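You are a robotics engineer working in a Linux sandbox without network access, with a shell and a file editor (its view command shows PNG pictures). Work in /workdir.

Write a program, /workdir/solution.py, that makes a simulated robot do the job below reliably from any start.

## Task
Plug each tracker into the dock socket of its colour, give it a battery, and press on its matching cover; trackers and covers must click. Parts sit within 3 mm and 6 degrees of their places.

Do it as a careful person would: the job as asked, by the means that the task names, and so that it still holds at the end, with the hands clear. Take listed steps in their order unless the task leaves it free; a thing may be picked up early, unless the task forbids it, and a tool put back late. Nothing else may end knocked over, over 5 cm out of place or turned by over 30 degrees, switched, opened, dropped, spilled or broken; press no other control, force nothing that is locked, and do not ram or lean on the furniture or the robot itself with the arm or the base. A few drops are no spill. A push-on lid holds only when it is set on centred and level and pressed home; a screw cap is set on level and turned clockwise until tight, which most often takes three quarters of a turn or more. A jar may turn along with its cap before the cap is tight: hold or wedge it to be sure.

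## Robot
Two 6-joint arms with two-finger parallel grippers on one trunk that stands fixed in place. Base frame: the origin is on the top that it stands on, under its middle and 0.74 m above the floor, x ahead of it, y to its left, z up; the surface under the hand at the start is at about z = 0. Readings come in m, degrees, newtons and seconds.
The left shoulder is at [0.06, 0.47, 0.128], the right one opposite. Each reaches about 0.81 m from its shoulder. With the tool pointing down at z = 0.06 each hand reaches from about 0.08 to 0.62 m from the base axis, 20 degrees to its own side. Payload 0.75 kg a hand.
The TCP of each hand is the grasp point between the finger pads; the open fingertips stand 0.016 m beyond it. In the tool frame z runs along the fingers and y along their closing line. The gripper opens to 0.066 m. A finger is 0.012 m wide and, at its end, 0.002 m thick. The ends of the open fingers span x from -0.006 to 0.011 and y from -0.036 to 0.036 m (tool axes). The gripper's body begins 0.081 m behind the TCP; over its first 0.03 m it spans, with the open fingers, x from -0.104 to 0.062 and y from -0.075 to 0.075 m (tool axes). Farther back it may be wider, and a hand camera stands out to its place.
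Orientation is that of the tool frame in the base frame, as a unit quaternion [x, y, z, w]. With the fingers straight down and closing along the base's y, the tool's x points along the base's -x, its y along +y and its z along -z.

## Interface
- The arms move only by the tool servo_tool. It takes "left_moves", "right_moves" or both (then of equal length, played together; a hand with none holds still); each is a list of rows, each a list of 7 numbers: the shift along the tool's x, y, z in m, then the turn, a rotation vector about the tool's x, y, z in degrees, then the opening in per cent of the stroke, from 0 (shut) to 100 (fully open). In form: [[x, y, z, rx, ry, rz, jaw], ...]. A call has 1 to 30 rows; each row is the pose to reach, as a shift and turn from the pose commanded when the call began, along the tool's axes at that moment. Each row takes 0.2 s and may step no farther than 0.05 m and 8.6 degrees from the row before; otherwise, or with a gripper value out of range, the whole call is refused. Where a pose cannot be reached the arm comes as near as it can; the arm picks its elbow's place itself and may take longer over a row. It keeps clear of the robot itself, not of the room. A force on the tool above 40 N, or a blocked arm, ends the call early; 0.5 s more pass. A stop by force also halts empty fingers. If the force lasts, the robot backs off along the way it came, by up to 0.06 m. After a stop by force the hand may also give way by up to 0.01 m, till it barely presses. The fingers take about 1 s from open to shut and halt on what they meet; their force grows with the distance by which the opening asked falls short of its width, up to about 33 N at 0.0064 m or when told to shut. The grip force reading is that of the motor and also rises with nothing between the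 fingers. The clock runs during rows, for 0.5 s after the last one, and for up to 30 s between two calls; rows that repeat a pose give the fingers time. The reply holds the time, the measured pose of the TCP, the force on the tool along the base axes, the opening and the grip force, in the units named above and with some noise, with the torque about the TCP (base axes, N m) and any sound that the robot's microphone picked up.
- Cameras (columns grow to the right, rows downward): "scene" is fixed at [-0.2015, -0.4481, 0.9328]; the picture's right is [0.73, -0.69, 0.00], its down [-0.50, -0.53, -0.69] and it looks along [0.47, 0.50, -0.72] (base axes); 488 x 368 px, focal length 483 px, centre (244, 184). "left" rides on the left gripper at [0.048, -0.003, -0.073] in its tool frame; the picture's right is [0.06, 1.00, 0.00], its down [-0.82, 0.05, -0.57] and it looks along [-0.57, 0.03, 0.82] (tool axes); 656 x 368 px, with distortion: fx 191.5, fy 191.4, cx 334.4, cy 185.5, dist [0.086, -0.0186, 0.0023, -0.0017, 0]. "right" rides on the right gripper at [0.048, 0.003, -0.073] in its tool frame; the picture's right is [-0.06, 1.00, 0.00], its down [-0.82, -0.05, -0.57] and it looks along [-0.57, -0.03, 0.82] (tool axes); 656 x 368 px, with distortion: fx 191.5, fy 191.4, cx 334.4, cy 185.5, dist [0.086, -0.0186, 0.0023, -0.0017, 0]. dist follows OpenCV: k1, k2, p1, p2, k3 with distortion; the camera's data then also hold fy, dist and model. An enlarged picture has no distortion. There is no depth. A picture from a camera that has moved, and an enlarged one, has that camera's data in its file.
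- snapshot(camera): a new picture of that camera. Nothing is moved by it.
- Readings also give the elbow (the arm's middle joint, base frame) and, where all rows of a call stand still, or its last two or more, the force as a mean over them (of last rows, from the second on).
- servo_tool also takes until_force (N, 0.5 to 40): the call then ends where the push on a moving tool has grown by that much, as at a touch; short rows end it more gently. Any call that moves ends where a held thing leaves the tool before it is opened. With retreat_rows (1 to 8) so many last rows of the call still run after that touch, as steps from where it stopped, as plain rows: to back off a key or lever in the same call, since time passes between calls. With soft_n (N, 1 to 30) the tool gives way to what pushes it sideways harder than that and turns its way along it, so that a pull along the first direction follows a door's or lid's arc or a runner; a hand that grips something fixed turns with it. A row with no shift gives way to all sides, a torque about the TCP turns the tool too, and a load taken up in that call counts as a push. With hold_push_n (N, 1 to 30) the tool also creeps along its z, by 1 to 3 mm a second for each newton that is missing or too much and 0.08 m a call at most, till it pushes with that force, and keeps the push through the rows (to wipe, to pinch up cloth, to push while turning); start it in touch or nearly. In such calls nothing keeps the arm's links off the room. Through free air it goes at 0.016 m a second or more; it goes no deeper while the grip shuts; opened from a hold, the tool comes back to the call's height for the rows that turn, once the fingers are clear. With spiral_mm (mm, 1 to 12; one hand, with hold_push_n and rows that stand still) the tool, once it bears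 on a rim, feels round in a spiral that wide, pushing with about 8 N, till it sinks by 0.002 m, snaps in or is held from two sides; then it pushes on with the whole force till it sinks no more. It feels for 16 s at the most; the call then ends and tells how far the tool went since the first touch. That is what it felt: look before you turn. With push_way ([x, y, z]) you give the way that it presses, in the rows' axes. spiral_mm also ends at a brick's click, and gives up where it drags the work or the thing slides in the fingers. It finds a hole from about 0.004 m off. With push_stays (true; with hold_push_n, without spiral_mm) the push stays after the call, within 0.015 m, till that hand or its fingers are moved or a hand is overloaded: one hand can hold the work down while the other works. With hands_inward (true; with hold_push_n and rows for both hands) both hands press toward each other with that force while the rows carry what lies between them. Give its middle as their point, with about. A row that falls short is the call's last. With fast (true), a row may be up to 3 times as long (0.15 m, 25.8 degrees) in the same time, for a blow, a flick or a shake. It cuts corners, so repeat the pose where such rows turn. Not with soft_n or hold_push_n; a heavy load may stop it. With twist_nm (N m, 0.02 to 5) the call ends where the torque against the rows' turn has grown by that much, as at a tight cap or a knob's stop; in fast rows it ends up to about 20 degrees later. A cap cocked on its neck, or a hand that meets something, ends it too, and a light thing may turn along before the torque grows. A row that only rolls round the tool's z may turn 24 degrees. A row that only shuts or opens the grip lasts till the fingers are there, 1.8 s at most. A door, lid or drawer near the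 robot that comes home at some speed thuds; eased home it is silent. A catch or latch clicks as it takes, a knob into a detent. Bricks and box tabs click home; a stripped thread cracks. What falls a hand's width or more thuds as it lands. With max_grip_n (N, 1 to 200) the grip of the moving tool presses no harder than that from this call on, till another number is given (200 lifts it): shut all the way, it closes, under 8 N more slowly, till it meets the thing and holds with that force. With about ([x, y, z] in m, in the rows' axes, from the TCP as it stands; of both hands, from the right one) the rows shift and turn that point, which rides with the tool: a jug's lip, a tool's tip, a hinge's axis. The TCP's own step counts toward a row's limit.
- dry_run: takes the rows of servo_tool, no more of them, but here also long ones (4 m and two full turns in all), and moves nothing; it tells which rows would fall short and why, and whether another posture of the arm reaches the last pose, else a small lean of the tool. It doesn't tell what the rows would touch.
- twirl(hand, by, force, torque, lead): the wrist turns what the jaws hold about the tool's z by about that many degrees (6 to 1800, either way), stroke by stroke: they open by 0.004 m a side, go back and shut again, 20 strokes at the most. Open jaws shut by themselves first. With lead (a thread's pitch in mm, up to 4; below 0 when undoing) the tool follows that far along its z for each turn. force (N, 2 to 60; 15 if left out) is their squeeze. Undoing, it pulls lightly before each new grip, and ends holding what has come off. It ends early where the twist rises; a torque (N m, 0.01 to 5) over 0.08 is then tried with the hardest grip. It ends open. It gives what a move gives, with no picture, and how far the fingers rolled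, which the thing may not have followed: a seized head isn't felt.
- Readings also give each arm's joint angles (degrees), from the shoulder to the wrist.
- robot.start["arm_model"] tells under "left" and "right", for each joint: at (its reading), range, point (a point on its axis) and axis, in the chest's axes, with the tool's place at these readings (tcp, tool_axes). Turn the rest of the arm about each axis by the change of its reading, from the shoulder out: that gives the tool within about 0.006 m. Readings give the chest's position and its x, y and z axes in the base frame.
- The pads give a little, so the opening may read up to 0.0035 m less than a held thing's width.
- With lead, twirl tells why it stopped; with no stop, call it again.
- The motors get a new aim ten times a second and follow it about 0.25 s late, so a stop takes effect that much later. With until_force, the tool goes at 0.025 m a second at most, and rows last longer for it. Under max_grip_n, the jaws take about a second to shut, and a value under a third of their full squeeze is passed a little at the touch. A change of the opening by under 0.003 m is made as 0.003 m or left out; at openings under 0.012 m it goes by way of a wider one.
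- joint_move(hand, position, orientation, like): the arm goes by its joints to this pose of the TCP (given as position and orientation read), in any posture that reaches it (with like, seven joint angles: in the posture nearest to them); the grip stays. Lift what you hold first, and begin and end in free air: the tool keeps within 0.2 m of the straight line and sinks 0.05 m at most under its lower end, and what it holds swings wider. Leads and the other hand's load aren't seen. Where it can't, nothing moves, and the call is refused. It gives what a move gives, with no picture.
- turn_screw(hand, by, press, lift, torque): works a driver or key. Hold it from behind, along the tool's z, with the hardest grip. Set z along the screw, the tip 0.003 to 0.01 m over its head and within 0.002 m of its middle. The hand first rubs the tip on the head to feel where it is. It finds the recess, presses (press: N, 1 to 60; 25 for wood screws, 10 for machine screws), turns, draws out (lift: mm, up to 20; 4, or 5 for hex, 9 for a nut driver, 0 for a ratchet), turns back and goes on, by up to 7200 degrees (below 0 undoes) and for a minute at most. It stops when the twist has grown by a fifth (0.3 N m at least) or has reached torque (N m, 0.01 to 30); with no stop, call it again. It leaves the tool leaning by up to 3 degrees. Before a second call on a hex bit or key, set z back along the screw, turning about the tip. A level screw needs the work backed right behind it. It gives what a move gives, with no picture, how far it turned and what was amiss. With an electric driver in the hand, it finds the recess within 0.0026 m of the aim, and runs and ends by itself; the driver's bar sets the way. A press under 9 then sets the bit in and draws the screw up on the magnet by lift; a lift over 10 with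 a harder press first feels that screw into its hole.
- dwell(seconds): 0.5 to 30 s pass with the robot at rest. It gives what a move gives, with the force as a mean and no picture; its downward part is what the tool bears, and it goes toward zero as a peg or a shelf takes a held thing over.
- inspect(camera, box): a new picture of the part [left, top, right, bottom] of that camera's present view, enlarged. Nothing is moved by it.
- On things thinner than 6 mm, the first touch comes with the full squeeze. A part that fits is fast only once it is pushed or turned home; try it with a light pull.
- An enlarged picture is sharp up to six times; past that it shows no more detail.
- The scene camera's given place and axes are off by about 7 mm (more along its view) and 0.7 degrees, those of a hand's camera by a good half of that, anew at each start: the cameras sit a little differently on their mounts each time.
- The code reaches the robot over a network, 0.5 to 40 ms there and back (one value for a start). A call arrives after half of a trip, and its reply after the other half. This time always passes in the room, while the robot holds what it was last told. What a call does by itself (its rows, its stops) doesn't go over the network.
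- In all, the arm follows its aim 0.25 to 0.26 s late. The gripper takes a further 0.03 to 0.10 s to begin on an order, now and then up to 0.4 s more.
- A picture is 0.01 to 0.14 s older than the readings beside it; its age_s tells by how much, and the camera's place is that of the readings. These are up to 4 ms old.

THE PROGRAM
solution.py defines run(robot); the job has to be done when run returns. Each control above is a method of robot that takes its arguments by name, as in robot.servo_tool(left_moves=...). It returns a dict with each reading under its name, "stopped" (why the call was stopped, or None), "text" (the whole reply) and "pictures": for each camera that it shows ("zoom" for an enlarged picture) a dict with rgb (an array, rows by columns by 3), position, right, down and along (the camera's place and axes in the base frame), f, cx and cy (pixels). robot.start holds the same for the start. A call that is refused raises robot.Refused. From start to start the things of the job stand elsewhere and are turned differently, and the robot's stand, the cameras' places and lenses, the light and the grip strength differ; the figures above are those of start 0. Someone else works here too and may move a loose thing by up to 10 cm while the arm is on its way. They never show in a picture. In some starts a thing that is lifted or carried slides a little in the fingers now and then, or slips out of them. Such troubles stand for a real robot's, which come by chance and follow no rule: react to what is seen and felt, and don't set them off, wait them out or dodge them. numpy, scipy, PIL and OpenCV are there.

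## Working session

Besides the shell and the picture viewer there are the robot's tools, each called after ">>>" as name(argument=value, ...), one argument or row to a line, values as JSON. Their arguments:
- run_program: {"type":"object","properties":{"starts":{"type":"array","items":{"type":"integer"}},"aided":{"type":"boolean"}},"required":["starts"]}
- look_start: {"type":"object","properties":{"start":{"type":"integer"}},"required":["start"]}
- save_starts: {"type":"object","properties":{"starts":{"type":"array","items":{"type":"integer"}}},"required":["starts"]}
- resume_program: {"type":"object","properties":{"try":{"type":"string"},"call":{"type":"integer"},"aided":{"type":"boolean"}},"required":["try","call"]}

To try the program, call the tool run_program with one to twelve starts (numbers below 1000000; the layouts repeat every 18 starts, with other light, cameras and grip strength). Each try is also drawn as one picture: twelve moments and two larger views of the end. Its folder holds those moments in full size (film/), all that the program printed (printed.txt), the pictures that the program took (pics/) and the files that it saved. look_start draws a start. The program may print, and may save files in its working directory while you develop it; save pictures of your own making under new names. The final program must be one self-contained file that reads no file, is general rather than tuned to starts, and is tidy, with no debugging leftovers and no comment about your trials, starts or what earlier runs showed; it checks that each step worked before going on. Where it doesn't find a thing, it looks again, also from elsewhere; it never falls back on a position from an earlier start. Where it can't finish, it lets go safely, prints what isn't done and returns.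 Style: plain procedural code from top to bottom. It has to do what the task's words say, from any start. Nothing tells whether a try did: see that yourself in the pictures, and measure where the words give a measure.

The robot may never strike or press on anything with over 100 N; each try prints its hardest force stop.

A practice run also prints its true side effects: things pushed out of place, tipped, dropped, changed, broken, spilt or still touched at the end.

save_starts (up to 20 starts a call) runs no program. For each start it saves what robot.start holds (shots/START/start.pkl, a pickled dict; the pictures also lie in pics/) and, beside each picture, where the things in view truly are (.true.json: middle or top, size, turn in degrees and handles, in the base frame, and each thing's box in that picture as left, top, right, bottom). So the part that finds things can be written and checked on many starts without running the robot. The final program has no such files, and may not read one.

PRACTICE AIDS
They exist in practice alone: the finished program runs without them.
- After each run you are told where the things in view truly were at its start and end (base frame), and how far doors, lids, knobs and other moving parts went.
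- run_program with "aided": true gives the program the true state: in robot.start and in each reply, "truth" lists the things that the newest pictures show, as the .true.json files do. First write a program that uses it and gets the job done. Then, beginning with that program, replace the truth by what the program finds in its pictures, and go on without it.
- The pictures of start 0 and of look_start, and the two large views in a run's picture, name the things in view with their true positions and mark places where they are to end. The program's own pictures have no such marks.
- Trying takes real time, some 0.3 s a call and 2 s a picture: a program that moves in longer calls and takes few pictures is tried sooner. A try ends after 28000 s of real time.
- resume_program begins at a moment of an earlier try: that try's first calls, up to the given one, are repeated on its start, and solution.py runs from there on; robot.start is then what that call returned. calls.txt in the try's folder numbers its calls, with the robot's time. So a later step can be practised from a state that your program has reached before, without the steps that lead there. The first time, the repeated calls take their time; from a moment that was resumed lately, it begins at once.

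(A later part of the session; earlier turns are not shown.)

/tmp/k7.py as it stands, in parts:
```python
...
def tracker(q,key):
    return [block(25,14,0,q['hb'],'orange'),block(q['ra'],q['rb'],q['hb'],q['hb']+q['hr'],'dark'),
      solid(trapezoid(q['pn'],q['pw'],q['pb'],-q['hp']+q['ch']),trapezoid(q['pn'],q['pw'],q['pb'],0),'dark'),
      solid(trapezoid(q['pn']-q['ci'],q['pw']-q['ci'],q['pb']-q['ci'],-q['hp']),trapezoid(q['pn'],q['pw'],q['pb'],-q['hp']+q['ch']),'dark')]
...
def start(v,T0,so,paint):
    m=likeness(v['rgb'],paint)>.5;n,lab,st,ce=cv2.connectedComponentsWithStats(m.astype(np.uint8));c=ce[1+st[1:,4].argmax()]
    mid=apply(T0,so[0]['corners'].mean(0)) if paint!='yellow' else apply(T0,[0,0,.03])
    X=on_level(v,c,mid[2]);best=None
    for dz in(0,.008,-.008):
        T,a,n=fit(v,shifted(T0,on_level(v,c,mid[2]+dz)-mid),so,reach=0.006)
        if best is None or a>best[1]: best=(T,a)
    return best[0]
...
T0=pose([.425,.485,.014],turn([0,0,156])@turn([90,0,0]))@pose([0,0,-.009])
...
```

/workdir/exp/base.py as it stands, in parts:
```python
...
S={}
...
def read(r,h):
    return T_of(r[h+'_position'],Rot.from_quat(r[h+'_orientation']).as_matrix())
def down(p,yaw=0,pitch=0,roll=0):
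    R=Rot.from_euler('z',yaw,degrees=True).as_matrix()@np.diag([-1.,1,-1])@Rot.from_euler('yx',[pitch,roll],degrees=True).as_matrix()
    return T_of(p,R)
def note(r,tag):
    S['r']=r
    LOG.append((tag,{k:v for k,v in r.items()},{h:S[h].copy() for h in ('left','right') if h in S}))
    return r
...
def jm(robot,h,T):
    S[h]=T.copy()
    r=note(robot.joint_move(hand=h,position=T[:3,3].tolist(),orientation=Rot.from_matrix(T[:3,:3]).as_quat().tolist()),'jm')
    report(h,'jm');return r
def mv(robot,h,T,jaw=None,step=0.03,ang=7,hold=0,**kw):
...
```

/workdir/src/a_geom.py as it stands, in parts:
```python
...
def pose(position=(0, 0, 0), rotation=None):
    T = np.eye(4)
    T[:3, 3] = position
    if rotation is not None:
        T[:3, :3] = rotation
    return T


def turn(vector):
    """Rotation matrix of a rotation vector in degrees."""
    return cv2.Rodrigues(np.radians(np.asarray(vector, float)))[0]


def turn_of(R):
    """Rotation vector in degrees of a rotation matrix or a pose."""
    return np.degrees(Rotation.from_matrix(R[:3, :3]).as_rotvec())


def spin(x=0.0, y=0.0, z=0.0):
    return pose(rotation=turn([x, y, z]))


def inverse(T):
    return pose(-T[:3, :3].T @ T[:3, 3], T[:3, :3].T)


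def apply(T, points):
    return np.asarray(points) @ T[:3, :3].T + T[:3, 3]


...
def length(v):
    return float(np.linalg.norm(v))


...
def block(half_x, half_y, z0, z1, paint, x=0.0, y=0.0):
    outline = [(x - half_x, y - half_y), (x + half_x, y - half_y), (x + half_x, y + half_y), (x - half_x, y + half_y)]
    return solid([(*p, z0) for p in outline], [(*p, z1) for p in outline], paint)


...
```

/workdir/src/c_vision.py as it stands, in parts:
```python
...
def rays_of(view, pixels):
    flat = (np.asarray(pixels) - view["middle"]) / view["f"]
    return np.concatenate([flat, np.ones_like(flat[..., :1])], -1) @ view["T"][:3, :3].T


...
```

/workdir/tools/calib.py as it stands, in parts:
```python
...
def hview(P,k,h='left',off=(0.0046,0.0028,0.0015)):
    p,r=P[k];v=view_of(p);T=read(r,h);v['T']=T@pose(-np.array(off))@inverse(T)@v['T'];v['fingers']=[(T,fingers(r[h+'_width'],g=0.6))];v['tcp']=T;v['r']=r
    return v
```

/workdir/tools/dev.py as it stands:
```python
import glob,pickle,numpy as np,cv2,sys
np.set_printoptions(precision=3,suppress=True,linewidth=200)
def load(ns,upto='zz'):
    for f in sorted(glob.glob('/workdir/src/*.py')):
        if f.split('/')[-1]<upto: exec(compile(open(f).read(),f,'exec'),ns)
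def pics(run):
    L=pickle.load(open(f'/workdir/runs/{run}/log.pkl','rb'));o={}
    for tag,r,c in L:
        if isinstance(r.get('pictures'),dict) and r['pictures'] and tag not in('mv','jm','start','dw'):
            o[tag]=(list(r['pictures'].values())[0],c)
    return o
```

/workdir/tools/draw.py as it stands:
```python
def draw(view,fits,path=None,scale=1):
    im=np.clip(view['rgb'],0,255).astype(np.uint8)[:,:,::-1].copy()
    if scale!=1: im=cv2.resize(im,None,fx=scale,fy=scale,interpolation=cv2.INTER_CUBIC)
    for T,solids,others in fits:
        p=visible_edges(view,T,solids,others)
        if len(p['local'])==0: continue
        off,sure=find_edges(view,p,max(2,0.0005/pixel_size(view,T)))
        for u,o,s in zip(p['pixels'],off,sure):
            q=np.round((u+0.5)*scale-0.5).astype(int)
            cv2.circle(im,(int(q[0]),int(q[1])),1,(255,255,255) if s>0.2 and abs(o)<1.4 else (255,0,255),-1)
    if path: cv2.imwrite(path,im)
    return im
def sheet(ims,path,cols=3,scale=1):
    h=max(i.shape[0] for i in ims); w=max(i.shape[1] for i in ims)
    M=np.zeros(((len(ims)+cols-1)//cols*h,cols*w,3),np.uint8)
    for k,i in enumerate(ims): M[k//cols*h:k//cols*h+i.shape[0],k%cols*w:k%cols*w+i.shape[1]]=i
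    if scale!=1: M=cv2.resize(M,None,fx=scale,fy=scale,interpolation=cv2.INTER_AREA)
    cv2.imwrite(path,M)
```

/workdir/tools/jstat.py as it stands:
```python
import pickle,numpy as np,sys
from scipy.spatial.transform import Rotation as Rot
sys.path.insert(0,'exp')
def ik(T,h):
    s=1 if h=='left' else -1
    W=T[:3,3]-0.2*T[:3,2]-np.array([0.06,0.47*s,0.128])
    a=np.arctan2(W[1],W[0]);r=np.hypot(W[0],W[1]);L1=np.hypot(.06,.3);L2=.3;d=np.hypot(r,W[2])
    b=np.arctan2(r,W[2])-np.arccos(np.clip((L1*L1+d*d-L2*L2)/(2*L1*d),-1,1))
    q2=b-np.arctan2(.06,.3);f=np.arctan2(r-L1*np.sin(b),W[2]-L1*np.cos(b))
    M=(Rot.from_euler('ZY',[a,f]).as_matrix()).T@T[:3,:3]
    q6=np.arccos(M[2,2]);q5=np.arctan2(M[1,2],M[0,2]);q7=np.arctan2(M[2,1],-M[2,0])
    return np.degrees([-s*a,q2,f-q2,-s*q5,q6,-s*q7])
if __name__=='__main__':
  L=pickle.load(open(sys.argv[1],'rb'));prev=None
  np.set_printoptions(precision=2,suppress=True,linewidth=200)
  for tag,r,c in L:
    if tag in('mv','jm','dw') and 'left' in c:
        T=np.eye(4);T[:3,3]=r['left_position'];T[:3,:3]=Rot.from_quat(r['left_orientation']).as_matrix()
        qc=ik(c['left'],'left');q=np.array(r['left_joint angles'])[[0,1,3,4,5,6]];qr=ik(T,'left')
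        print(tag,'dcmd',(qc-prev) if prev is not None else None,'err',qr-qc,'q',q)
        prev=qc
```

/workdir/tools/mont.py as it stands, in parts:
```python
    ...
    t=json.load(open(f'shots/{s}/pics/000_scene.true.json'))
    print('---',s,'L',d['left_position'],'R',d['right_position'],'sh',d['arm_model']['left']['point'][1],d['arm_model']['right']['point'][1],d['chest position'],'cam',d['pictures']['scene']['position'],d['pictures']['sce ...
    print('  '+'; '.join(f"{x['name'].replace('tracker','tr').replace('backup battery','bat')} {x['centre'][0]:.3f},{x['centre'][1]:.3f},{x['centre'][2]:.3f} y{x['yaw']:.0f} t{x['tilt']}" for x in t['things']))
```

View /workdir/view/a.png

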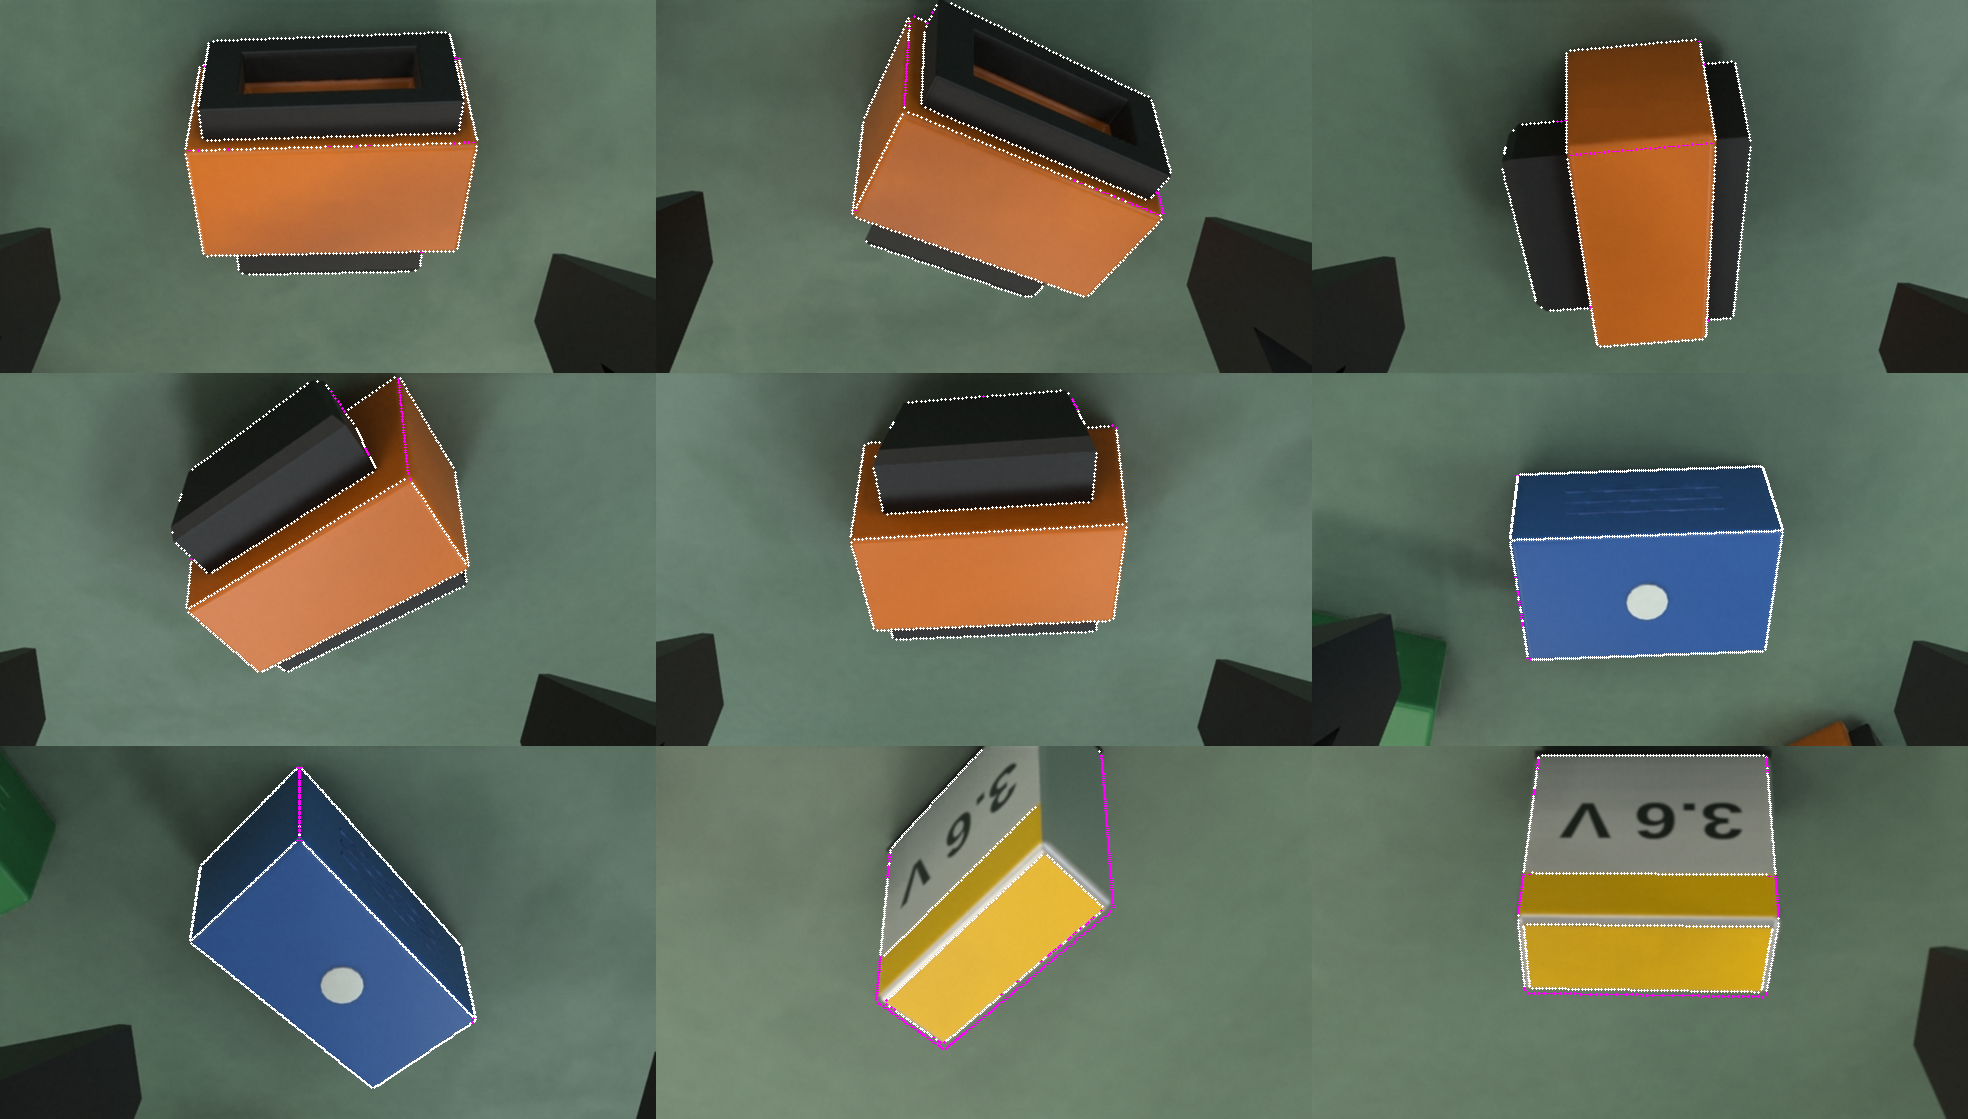

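```bash
cd /workdir; cat >> /tmp/k7.py <<'E'
def onplane(v,T,px,axis,val):
    o=apply(inverse(T),v['T'][:3,3]);r=rays_of(v,np.array(px,float))@T[:3,:3];return (o+r*((val-o[axis])/r[:,axis])[:,None])*1000
par=dict(hb=23.8,hr=6.13,ra=22.15,rb=11.1,pn=15.7,pw=19.3,pb=7.6,hp=12.4,ch=2,ci=1.3)
v=hview(P,'t0');T=start(v,T0,tracker(par,0),'orange');print('slot',onplane(v,T,[(242,53),(416,46),(420,87),(238,95)],2,.02993))
Q=pics('004_start0');v=hview(Q,'a2');v1=hview(Q,'a1')
def dock():
    o=[block(134.6,49.7,-35,-0.2,'plain'),block(134.6,49.7,-0.2,-0.1,'grey')]
    for i,c in enumerate(COLOURS): o+=[block(33.9,30.2,-0.1,0,c,(i-1)*85),block(24.4,13,0,.05,'dark',(i-1)*85)]
    return o
D,a,n=fit(v1,pose([.33,.06,.035],turn([0,4,0])@turn([0,0,-88])),dock(),reach=.012);D,a,n=fit(v,D,dock());print(a,n)
print('socket',onplane(v,D,[(1747-1312,271),(1874-1312,272),(1872-1312,338),(1728-1312,337),(1402-1312,266),(1534-1312,267),(1551-1312,333),(1404-1312,333)],2,0))
E
python3 /tmp/k7.py | tail -14
cat > /tmp/k8.py <<'E'
import sys;sys.path.insert(0,'/workdir/tools')
from dev import *
COLOURS=('blue','orange','green')
load(globals())
from jstat import ik
def fk(q,s=1):
    return pose([.06,.47*s,.128])@spin(z=-s*q[0])@spin(y=q[1])@pose([.06,0,.3])@spin(y=q[2])@pose([0,0,.3])@spin(z=-s*q[3])@spin(y=q[4])@spin(z=-s*q[5])@pose([0,0,.2])
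def jac(q):
    T=fk(q);return np.array([np.concatenate([(fk(q+np.eye(6)[i]*.01)[:3,3]-T[:3,3]),np.radians(turn_of(fk(q+np.eye(6)[i]*.01)@inverse(T)))])/np.radians(.01) for i in range(6)]).T
E=[];Tq=[];Q=[]
for run in('004_start0','005_start0','007_start0'):
  for tag,r,c in pickle.load(open(f'runs/{run}/log.pkl','rb')):
    if tag in('mv','dw') and 'left' in c:
        T=pose(r['left_position'],Rotation.from_quat(r['left_orientation']).as_matrix());q=ik(T,'left');e=q-ik(c['left'],'left')
        E.append(e);Tq.append(jac(q).T@np.concatenate([r['left_force'],r['left_moment']]));Q.append(q)
E=np.array(E);Tq=np.array(Tq);Q=np.array(Q)
for i in range(6):
    a=np.radians(Q[:,1]);f=np.radians(Q[:,1]+Q[:,2])
    A=np.column_stack([np.radians(E[:,i]),np.ones(len(E))]+([np.sin(a),np.sin(f)] if i in(1,2) else []));x=np.linalg.lstsq(A,Tq[:,i],rcond=None)[0]
    print(i,x,'res',(A@x-Tq[:,i]).std().round(3),'tau range',Tq[:,i].min().round(2),Tq[:,i].max().round(2),'err',E[:,i].min().round(2),E[:,i].max().round(2))
print(np.column_stack([E[:,1],Tq[:,1],E[:,2],Tq[:,2],E[:,4],Tq[:,4]])[:30].round(2))
E
python3 /tmp/k8.py
```

```text
{'ta': 14.37, 'tb': 5.12, 'ba': 14.31, 'z0': 24.05, 'z1': 24.61} med 0.18 [0.61, 0.82]
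slot [[ 15.625  -6.222  29.93 ]
 [-15.792  -6.474  29.93 ]
 [-15.39    7.015  29.93 ]
 [ 15.48    7.644  29.93 ]]
0.9951690821256038 414
socket [[ -69.154   -7.774    0.   ]
 [-100.771   -7.853    0.   ]
 [-104.186    8.184    0.   ]
 [ -66.038    8.261    0.   ]
 [  15.751   -8.075    0.   ]
 [ -16.563   -8.167    0.   ]
 [ -19.535    7.646    0.   ]
 [  18.812    7.986    0.   ]]
0 [55.293 -0.047] res 0.533 tau range -1.41 2.19 err -0.4 0.47
1 [11.691 -4.981  0.562  5.267] res 1.522 tau range -2.68 4.48 err -0.26 2.61
2 [386.815   0.824   0.217  -3.505] res 2.267 tau range -5.9 7.62 err -0.59 1.52
3 [ 4.128 -0.023] res 0.238 tau range -0.71 0.62 err -0.48 0.56
4 [-253.616   -0.303] res 1.962 tau range -4.21 6.2 err -0.79 0.58
5 [ 3.523 -0.009] res 0.036 tau range -0.09 0.08 err -0.86 0.61
[[-0.26  1.84  1.52  5.88 -0.6   3.41]
 [ 0.08  1.7   1.11  5.81 -0.53  3.43]
 [-0.02  1.68  1.24  5.39 -0.56  3.12]
 [ 0.04  1.63  1.13  5.98 -0.51  3.6 ]
 [ 0.08  1.58  1.11  5.84 -0.53  3.54]
 [ 0.22  0.73  0.88  3.19 -0.43  2.  ]
 [ 0.35  0.37  0.66  2.58 -0.35  1.7 ]
 [ 0.48 -0.37  0.47  0.42 -0.28  0.46]
 [ 0.63 -1.31  0.25 -1.96 -0.15 -0.81]
 [ 0.86 -2.57  0.07 -3.84 -0.01 -1.49]
 [ 1.02 -1.74 -0.13 -3.15  0.04 -1.56]
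 [ 1.15 -1.38  0.04 -3.99  0.13 -2.13]
 [ 1.5  -1.71 -0.08 -4.53  0.07 -2.44]
 [ 1.34 -1.39  0.21 -3.5   0.01 -1.82]
 [ 1.16 -0.03  0.48 -0.17 -0.08 -0.07]
 [ 0.89  2.07  0.75  4.85 -0.24  2.55]
 [ 0.49  1.92  1.01  5.25 -0.43  2.85]
 [ 0.55  1.75  0.97  5.11 -0.45  2.86]
 [ 0.56  2.25  0.94  5.44 -0.43  2.88]
 [ 0.7   2.28  0.8   5.42 -0.42  2.87]
 [ 0.75  1.94  1.07  4.57 -0.58  2.34]
 [ 0.93  2.47  0.98  4.77 -0.42  2.27]
 [ 0.85  0.33  0.45  0.92  0.1   0.7 ]
 [ 0.83 -1.57  0.15 -2.55  0.09 -0.93]
 [ 0.71 -2.33  0.13 -3.39 -0.08 -1.23]
 [ 0.56 -2.42  0.35 -3.35 -0.15 -1.16]
 [ 0.51 -2.32  0.38 -3.46 -0.07 -1.3 ]
 [ 0.55 -1.33  0.52 -2.22 -0.15 -0.86]
 [ 0.09 -2.68  0.03 -2.28  0.13 -0.23]
 [ 2.26  3.76  1.2   2.31 -0.54 -0.35]]
```

```bash
cd /workdir
cat > src/d_kin.py <<'E'


# ---------------------------------------------------------------- kinematics

def learn_arm(robot, hand):
    """Takes the arm's measures from the robot's own description."""
    model = robot.start["arm_model"][hand]
    points = np.array(model["point"])
    upper = points[3] - points[1]
    heading = np.radians(model["at"][0]) * model["axis"][0][2]
    outward = upper[0] * np.cos(heading) + upper[1] * np.sin(heading)
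    return {"sign": model["axis"][0][2], "shoulder": points[1] + robot.start["chest position"],
            "upper": length(upper), "bend": np.degrees(np.arctan2(outward, upper[2])) - model["at"][1],
            "fore": length(points[5] - points[3]), "hand": length(np.array(model["tcp"]) - points[5]),
            "range": np.array(model["range"])[[0, 1, 3, 4, 5, 6]],
            "offsets": np.zeros(6), "mount": np.eye(4), "jaw": 100.0, "held": None}


def axis_turns(axis, degrees):
    c, s = np.cos(np.radians(degrees)), np.sin(np.radians(degrees))
    R = np.zeros(np.shape(degrees) + (3, 3))
    i, j = (axis + 1) % 3, (axis + 2) % 3
    R[..., axis, axis] = 1
    R[..., i, i], R[..., i, j], R[..., j, i], R[..., j, j] = c, -s, s, c
    return R


def forward(hand, q):
    """Tool poses of joint angles (degrees); takes stacks as well."""
    arm, q = ARMS[hand], np.asarray(q, float)
    waist = axis_turns(2, arm["sign"] * q[..., 0])
    upper = waist @ axis_turns(1, q[..., 1] + arm["bend"])
    fore = waist @ axis_turns(1, q[..., 1] + q[..., 2])
    R = fore @ axis_turns(2, arm["sign"] * q[..., 3]) @ axis_turns(1, q[..., 4]) @ axis_turns(2, arm["sign"] * q[..., 5])
    T = np.zeros(q.shape[:-1] + (4, 4))
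    T[..., :3, :3], T[..., 3, 3] = R, 1
    T[..., :3, 3] = arm["shoulder"] + arm["upper"] * upper[..., 2] + arm["fore"] * fore[..., 2] + arm["hand"] * R[..., 2]
    return T


def joints(hand, T):
    """Joint angles of tool poses, elbow up; out of reach, the arm is stretched."""
    arm = ARMS[hand]
    wrist = T[..., :3, 3] - arm["hand"] * T[..., :3, 2] - arm["shoulder"]
    out, up = np.hypot(wrist[..., 0], wrist[..., 1]), wrist[..., 2]
    span, a, b = np.hypot(out, up), arm["upper"], arm["fore"]
    waist = np.degrees(np.arctan2(wrist[..., 1], wrist[..., 0]))
    upper = np.arctan2(out, up) - np.arccos(np.clip((a * a + span * span - b * b) / (2 * a * span), -1, 1))
    fore = np.degrees(np.arctan2(out - a * np.sin(upper), up - a * np.cos(upper)))
    M = np.swapaxes(axis_turns(2, waist) @ axis_turns(1, fore), -1, -2) @ T[..., :3, :3]
    shoulder = np.degrees(upper) - arm["bend"]
    return np.stack([arm["sign"] * waist, shoulder, fore - shoulder,
                     arm["sign"] * np.degrees(np.arctan2(M[..., 1, 2], M[..., 0, 2])),
                     np.degrees(np.arccos(np.clip(M[..., 2, 2], -1, 1))),
                     arm["sign"] * np.degrees(np.arctan2(M[..., 2, 1], -M[..., 2, 0]))], -1)
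E
(cat src/a_geom.py; echo 'ARMS={}'; cat src/d_kin.py; cat exp/base.py | sed 's/^def report(h,tag=..):/def report(h,tag=""):\n    return/') > solution.py; cat >> solution.py <<'E'
def run(robot):
    np.set_printoptions(precision=2,suppress=True,linewidth=200)
    note(robot.start,'start')
    for h in('left','right'):
        ARMS[h]=learn_arm(robot,h);print(ARMS[h],joints(h,read(robot.start,h)),robot.start[h+'_joint angles'])
    h='left'
    jm(robot,h,down([0.33,0.1,0.2]));mv(robot,h,down([0.33,0.1,0.13]))
    q0=joints(h,S[h]);out=[]
    for j,st in((1,.4),(2,.3),(4,.25),(0,.2),(3,.3)):
        q=q0.copy()
        for d in [1]*4+[-1]*12+[1]*8:
            q[j]+=d*st;mv(robot,h,forward(h,q));m=joints(h,read(S['r'],h));out.append([j,q[j]-q0[j],*(m-q0),*S['r'][h+'_force']])
    pickle.dump(out,open('out.pkl','wb'))
E
```

```text
(no output)
```

>>> run_program(
  starts=[0],
  aided=true,
)

```text
start 0: the program ran to its end; ended at 91 s after 122 calls; force stops 0; side effects: none; picture: runs/008_start0/film.png
truly, at the start (base frame, m): backup battery middle [0.123, -0.024, 0.016], turned 138.0 degrees; backup battery middle [0.249, 0.08, 0.016], turned -56.0 degrees; backup battery middle [0.483, -0.245, 0.016], turned -105.0 degrees; blue tracker middle [0.205, 0.171, 0.014], turned -24.0 degrees; blue tracker cover middle [0.332, 0.531, 0.013], turned 31.0 degrees; orange tracker middle [0.425, 0.485, 0.014], turned 156.0 degrees; orange tracker cover middle [0.556, 0.308, 0.013], turned 81.0 degrees; green tracker middle [0.186, 0.358, 0.014], turned -170.0 degrees; green tracker cover middle [0.283, 0.465, 0.013], turned 12.0 degrees; battery holder middle [0.335, -0.25, 0.01], turned -90.0 degrees; tracker holder middle [0.335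, 0.285, 0.011], turned -90.0 degrees
truly, at the end (base frame, m): backup battery middle [0.123, -0.024, 0.016], turned 138.0 degrees; backup battery middle [0.249, 0.08, 0.016], turned -56.0 degrees; backup battery middle [0.483, -0.245, 0.016], turned -105.0 degrees; blue tracker middle [0.205, 0.171, 0.014], turned -24.0 degrees; blue tracker cover middle [0.332, 0.531, 0.013], turned 31.0 degrees; orange tracker middle [0.425, 0.485, 0.014], turned 156.0 degrees; green tracker middle [0.186, 0.358, 0.014], turned -170.0 degrees; green tracker cover middle [0.283, 0.465, 0.013], turned 12.0 degrees; tracker holder middle [0.335, 0.285, 0.011], turned -90.0 degrees; leaflet middle [0.599, 0.029, 0.133], turned -86.0 degrees; battery holder middle [0.335, -0.25, 0.01], turned -90.0 degrees
{'sign': -1.0, 'shoulder': array([0.06, 0.47, 0.13]), 'upper': 0.30586083436752737, 'bend': np.float64(11.232730980325284), 'fore': 0.29994842890070283, 'hand': 0.19970603395991818, 'range': array([[-175.,  175.],
       [-104.,   70.],
       [   2.,  178.],
       [-175.,  175.],
       [-105.,  126.],
       [-175.,  175.]]), 'offsets': array([0., 0., 0., 0., 0., 0.]), 'mount': array([[1., 0., 0., 0.],
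       [0., 1., 0., 0.],
       [0., 0., 1., 0.],
       [0., 0., 0., 1.]]), 'jaw': 100.0, 'held': None} [ -0.49 -10.08  82.82  -0.12 107.72  -0.53] [-0.5, -10.1, 0.0, 82.8, -0.1, 107.7, -0.5]
{'sign': 1.0, 'shoulder': array([ 0.06, -0.47,  0.13]), 'upper': 0.3059218854544408, 'bend': np.float64(11.221962413014017), 'fore': 0.30002656549045786, 'hand': 0.19971024009799798, 'range': array([[-175.,  175.],
       [-104.,   70.],
       [   2.,  178.],
       [-175.,  175.],
       [-105.,  126.],
       [-175.,  175.]]), 'offsets': array([0., 0., 0., 0., 0., 0.]), 'mount': array([[1., 0., 0., 0.],
       [0., 1., 0., 0.],
       [0., 0., 1., 0.],
       [0., 0., 0., 1.]]), 'jaw': 100.0, 'held': None} [ 0.07 -3.92 99.11  0.12 85.27  0.29] [0.1, -3.9, 0.0, 99.0, 0.1, 85.4, 0.2]
```

```bash
cd /workdir; python3 -c "
import pickle,numpy as np
o=np.array(pickle.load(open('runs/008_start0/out.pkl','rb')))
for r in o[:72]: print(' '.join('%5.2f'%x for x in r[[0,1,3,4,6]]),'|',r[8:])
for j in(0,3): print(j,o[o[:,0]==j][:,1].round(1),o[o[:,0]==j][:,2+j].round(2))
"
```

```text
 1.00  0.40  0.36  0.30 -0.09 | [ 1.2 -2.2  5.3]
 1.00  0.80  0.66  0.51 -0.26 | [ 2.  -1.   5.1]
 1.00  1.20  1.31  0.41 -0.24 | [0.5 1.8 5.2]
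 1.00  1.60  1.87  0.29 -0.10 | [-5.4  7.8 -1.3]
 1.00  1.20  1.78  0.44  0.16 | [-3.6  3.8  0.1]
 1.00  0.80  1.82  0.38  0.19 | [-3.4  4.7 -1.1]
 1.00  0.40  1.76  0.45  0.01 | [ 3.2 -3.9  1.2]
 1.00  0.00  1.84  0.31  0.24 | [-4.8  6.1 -6.3]
 1.00 -0.40  1.72  0.46  0.05 | [ 2.1 -2.8 -5.2]
 1.00 -0.80  1.73  0.35  0.14 | [ 8.1 -8.1 -3.4]
 1.00 -1.20  1.22  0.36  0.04 | [  8.3 -10.1  -1.8]
 1.00 -1.60  1.22  0.31  0.19 | [-0.5  1.1 -9.3]
 1.00 -2.00  0.68  0.29  0.18 | [ 2.6 -2.  -7.6]
 1.00 -2.40  0.12  0.39  0.07 | [ 4.5 -5.6 -4.3]
 1.00 -2.80 -0.26  0.27  0.15 | [ 7.4 -8.6 -2.9]
 1.00 -3.20 -0.40  0.19  0.37 | [ 1.9 -0.3 -8.4]
 1.00 -2.80 -0.43  0.17  0.27 | [  9.  -10.8  -0.1]
 1.00 -2.40 -0.53  0.28 -0.07 | [  8.  -10.9   1. ]
 1.00 -2.00 -0.48  0.19 -0.12 | [ 5.5 -7.7  1.2]
 1.00 -1.60 -0.56  0.28 -0.04 | [-4.3  5.1 -3.3]
 1.00 -1.20 -0.56  0.28 -0.04 | [ 1.  -1.1  3. ]
 1.00 -0.80 -0.36  0.19  0.10 | [-8.6 12.7 -2.8]
 1.00 -0.40 -0.22  0.24 -0.09 | [-1.3  2.5  3.8]
 1.00  0.00  0.23  0.24 -0.13 | [-2.7  3.6  1.6]
 2.00  0.30  0.22  0.34 -0.21 | [1.3 0.7 3.8]
 2.00  0.60  0.26  0.80 -0.15 | [ 3.  -5.7  5.6]
 2.00  0.90  0.32  0.98 -0.03 | [-1.4  5.   1.1]
 2.00  1.20  0.29  1.34 -0.14 | [ 3.7 -5.3  4.8]
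 2.00  0.90  0.34  1.39 -0.09 | [-5.8  9.4 -0.8]
 2.00  0.60  0.34  1.32 -0.03 | [-10.5  14.   -3.1]
 2.00  0.30  0.44  0.68  0.29 | [-8.8 14.7 -4.1]
 2.00  0.00  0.55  0.33  0.13 | [-3.6  4.5  1.2]
 2.00 -0.30  0.57 -0.12  0.22 | [-10.6  15.7  -5.5]
 2.00 -0.60  0.54 -0.19  0.14 | [-10.   15.2  -4.9]
 2.00 -0.90  0.64 -0.40  0.26 | [-5.9  8.4 -1.3]
 2.00 -1.20  0.56 -0.62  0.15 | [-10.5  14.9  -4.8]
 2.00 -1.50  0.56 -0.82  0.00 | [-5.5  7.  -0.3]
 2.00 -1.80  0.59 -1.26  0.09 | [-11.9  13.8  -5.1]
 2.00 -2.10  0.65 -1.58  0.10 | [-9.  14.7 -4.3]
 2.00 -2.40  0.59 -1.69  0.02 | [-9.6 13.1 -3.9]
 2.00 -2.10  0.65 -1.81  0.08 | [-8.7 12.6 -4.5]
 2.00 -1.80  0.60 -1.72 -0.12 | [ 3.9 -4.8  4.8]
 2.00 -1.50  0.67 -1.45 -0.05 | [ 4.4 -5.3  6.5]
 2.00 -1.20  0.66 -1.37 -0.11 | [ 3.8 -3.1  4.9]
 2.00 -0.90  0.63 -1.12 -0.08 | [-1.5  2.1  1.9]
 2.00 -0.60  0.64 -0.83 -0.14 | [ 3.1 -2.3  5.1]
 2.00 -0.30  0.62 -0.50 -0.12 | [ 2.2 -3.7  4.4]
 2.00  0.00  0.68 -0.40 -0.03 | [ 0.4 -0.5  3.1]
 4.00  0.25  0.62  0.01 -0.06 | [ 4.5 -5.2  4.5]
 4.00  0.50  0.73 -0.09  0.60 | [-4.2  6.  -1.2]
 4.00  0.75  0.69 -0.01  0.56 | [ 1.7 -3.7  3.7]
 4.00  1.00  0.74  0.06  0.60 | [ 4.9 -5.8  3.6]
 4.00  0.75  0.69  0.16  0.55 | [0.2 0.7 0.3]
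 4.00  0.50  0.68  0.22  0.75 | [-4.2  6.3 -0.6]
 4.00  0.25  0.72  0.10  0.58 | [ 2.  -2.9  4. ]
 4.00  0.00  0.70  0.14  0.46 | [-4.4  6.6 -0.5]
 4.00 -0.25  0.71  0.11  0.42 | [-5.4  7.2  0.1]
 4.00 -0.50  0.81 -0.02 -0.22 | [ 3.  -3.6  3.7]
 4.00 -0.75  0.81 -0.02 -0.22 | [ 0.3 -1.2  3. ]
 4.00 -1.00  0.80  0.07 -0.53 | [-3.4  4.4  0.5]
 4.00 -1.25  0.72  0.21 -0.92 | [-2.4  2.5  1.8]
 4.00 -1.50  0.71  0.21 -1.02 | [-8.8  9.9 -2.6]
 4.00 -1.75  0.75  0.14 -1.21 | [-2.5  4.2  1.1]
 4.00 -2.00  0.80  0.04 -1.41 | [-2.5  3.4  1.6]
 4.00 -1.75  0.80  0.04 -1.41 | [-2.5  2.4  1.5]
 4.00 -1.50  0.83  0.01 -1.57 | [ 3.1 -4.7  4.1]
 4.00 -1.25  0.81  0.09 -1.53 | [-0.7  1.1  0.3]
 4.00 -1.00  0.83  0.07 -1.22 | [-1.9  2.1 -0.1]
 4.00 -0.75  0.80  0.14 -0.93 | [-2.4  3.8 -1.5]
 4.00 -0.50  0.88  0.03 -0.50 | [-2.6  2.8  0.3]
 4.00 -0.25  0.86  0.08 -0.53 | [ 3.  -2.5  3.4]
 4.00  0.00  0.86  0.09 -0.45 | [ 2.2 -1.6  1.6]
0 [ 0.2  0.4  0.6  0.8  0.6  0.4  0.2  0.  -0.2 -0.4 -0.6 -0.8 -1.  -1.2
 -1.4 -1.6 -1.4 -1.2 -1.  -0.8 -0.6 -0.4 -0.2  0. ] [ 0.09  0.3   0.41  0.69  0.69  0.43  0.32  0.28  0.14 -0.08 -0.27 -0.49
 -0.77 -0.93 -1.14 -1.32 -1.34 -1.33 -1.12 -0.91 -0.84 -0.69 -0.23 -0.08]
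3 [ 0.3  0.6  0.9  1.2  0.9  0.6  0.3 -0.  -0.3 -0.6 -0.9 -1.2 -1.5 -1.8
 -2.1 -2.4 -2.1 -1.8 -1.5 -1.2 -0.9 -0.6 -0.3  0. ] [ 0.25  0.25  0.6   0.83  1.    0.93  0.44  0.44 -0.24 -0.24 -0.66 -0.66
 -1.29 -1.45 -1.97 -1.9  -1.9  -1.9  -1.64 -1.48 -0.8  -0.8  -0.64 -0.31]
```

```bash
cd /workdir; ls; cat src/a_geom.py
```

```text
exp
pics
runs
shots
solution.py
src
start0
tools
view
"""Plugs the trackers into the dock, gives each a battery and presses on its cover."""
import cv2
import numpy as np
from scipy.spatial.transform import Rotation

MM = 0.001
UP = np.array([0.0, 0.0, 1.0])


# ---------------------------------------------------------------- poses

def pose(position=(0, 0, 0), rotation=None):
    T = np.eye(4)
    T[:3, 3] = position
    if rotation is not None:
        T[:3, :3] = rotation
    return T


def turn(vector):
    """Rotation matrix of a rotation vector in degrees."""
    return cv2.Rodrigues(np.radians(np.asarray(vector, float)))[0]


def turn_of(R):
    """Rotation vector in degrees of a rotation matrix or a pose."""
    return np.degrees(Rotation.from_matrix(R[:3, :3]).as_rotvec())


def spin(x=0.0, y=0.0, z=0.0):
    return pose(rotation=turn([x, y, z]))


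def inverse(T):
    return pose(-T[:3, :3].T @ T[:3, 3], T[:3, :3].T)


def apply(T, points):
    return np.asarray(points) @ T[:3, :3].T + T[:3, 3]


def shifted(T, shift):
    return pose(T[:3, 3] + shift, T[:3, :3])


def length(v):
    return float(np.linalg.norm(v))


def apart(A, B):
    """Distance and angle between two poses."""
    return length(A[:3, 3] - B[:3, 3]), length(turn_of(A[:3, :3].T @ B[:3, :3]))


def between(A, B, share):
    return pose(A[:3, 3] + share * (B[:3, 3] - A[:3, 3]),
                turn(share * turn_of(B[:3, :3] @ A[:3, :3].T)) @ A[:3, :3])


def swing(a, b):
    """The smallest rotation that takes direction a to direction b."""
    axis = np.cross(a, b)
    return turn(axis / max(length(axis), 1e-9) * np.degrees(np.arctan2(length(axis), np.dot(a, b))))


# ---------------------------------------------------------------- solids

def solid(bottom, top, paint):
    """Convex solid between two outlines (mm) whose corners match."""
    corners = np.vstack([bottom, top]) * MM
    n = len(bottom)
    faces = [list(range(n)), list(range(n, 2 * n))]
    faces += [[i, (i + 1) % n, n + (i + 1) % n, n + i] for i in range(n)]
    planes = []
    for face in faces:
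        p = corners[face] - corners[face].mean(0)
        normal = np.cross(p, np.roll(p, -1, 0)).sum(0)
        normal /= length(normal) * np.sign(normal @ (corners[face].mean(0) - corners.mean(0)))
        planes.append([*normal, normal @ corners[face].mean(0)])
    edges = [(i + k, (i + 1) % n + k) for i in range(n) for k in (0, n)] + [(i, i + n) for i in range(n)]
    return {"corners": corners, "planes": np.array(planes), "edges": corners[np.array(edges)], "paint": paint}


def block(half_x, half_y, z0, z1, paint, x=0.0, y=0.0):
    outline = [(x - half_x, y - half_y), (x + half_x, y - half_y), (x + half_x, y + half_y), (x - half_x, y + half_y)]
    return solid([(*p, z0) for p in outline], [(*p, z1) for p in outline], paint)


def trapezoid(narrow, wide, half_y, z):
    return [(-narrow, -half_y, z), (narrow, -half_y, z), (wide, half_y, z), (-wide, half_y, z)]


def first_hit(bodies, origin, rays):
    """For each ray: the number of the solid that it meets first (or -1), its face and the distance."""
    which = np.full(len(rays), -1)
    face = np.zeros(len(rays), int)
    depth = np.full(len(rays), np.inf)
    number = 0
    for T, solids in bodies:
        start = T[:3, :3].T @ (origin - T[:3, 3])
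        local = rays @ T[:3, :3]
        for s in solids:
            slope = local @ s["planes"][:, :3].T
            slope[np.abs(slope) < 1e-12] = 1e-12
            t = (s["planes"][:, 3] - s["planes"][:, :3] @ start) / slope
            entry = np.where(slope < 0, t, -np.inf)
            near = entry.max(1)
            hit = (near > 0) & (near < np.where(slope > 0, t, np.inf).min(1)) & (near < depth)
            which[hit], face[hit], depth[hit] = number, entry.argmax(1)[hit], near[hit]
            number += 1
    return which, face, depth
```

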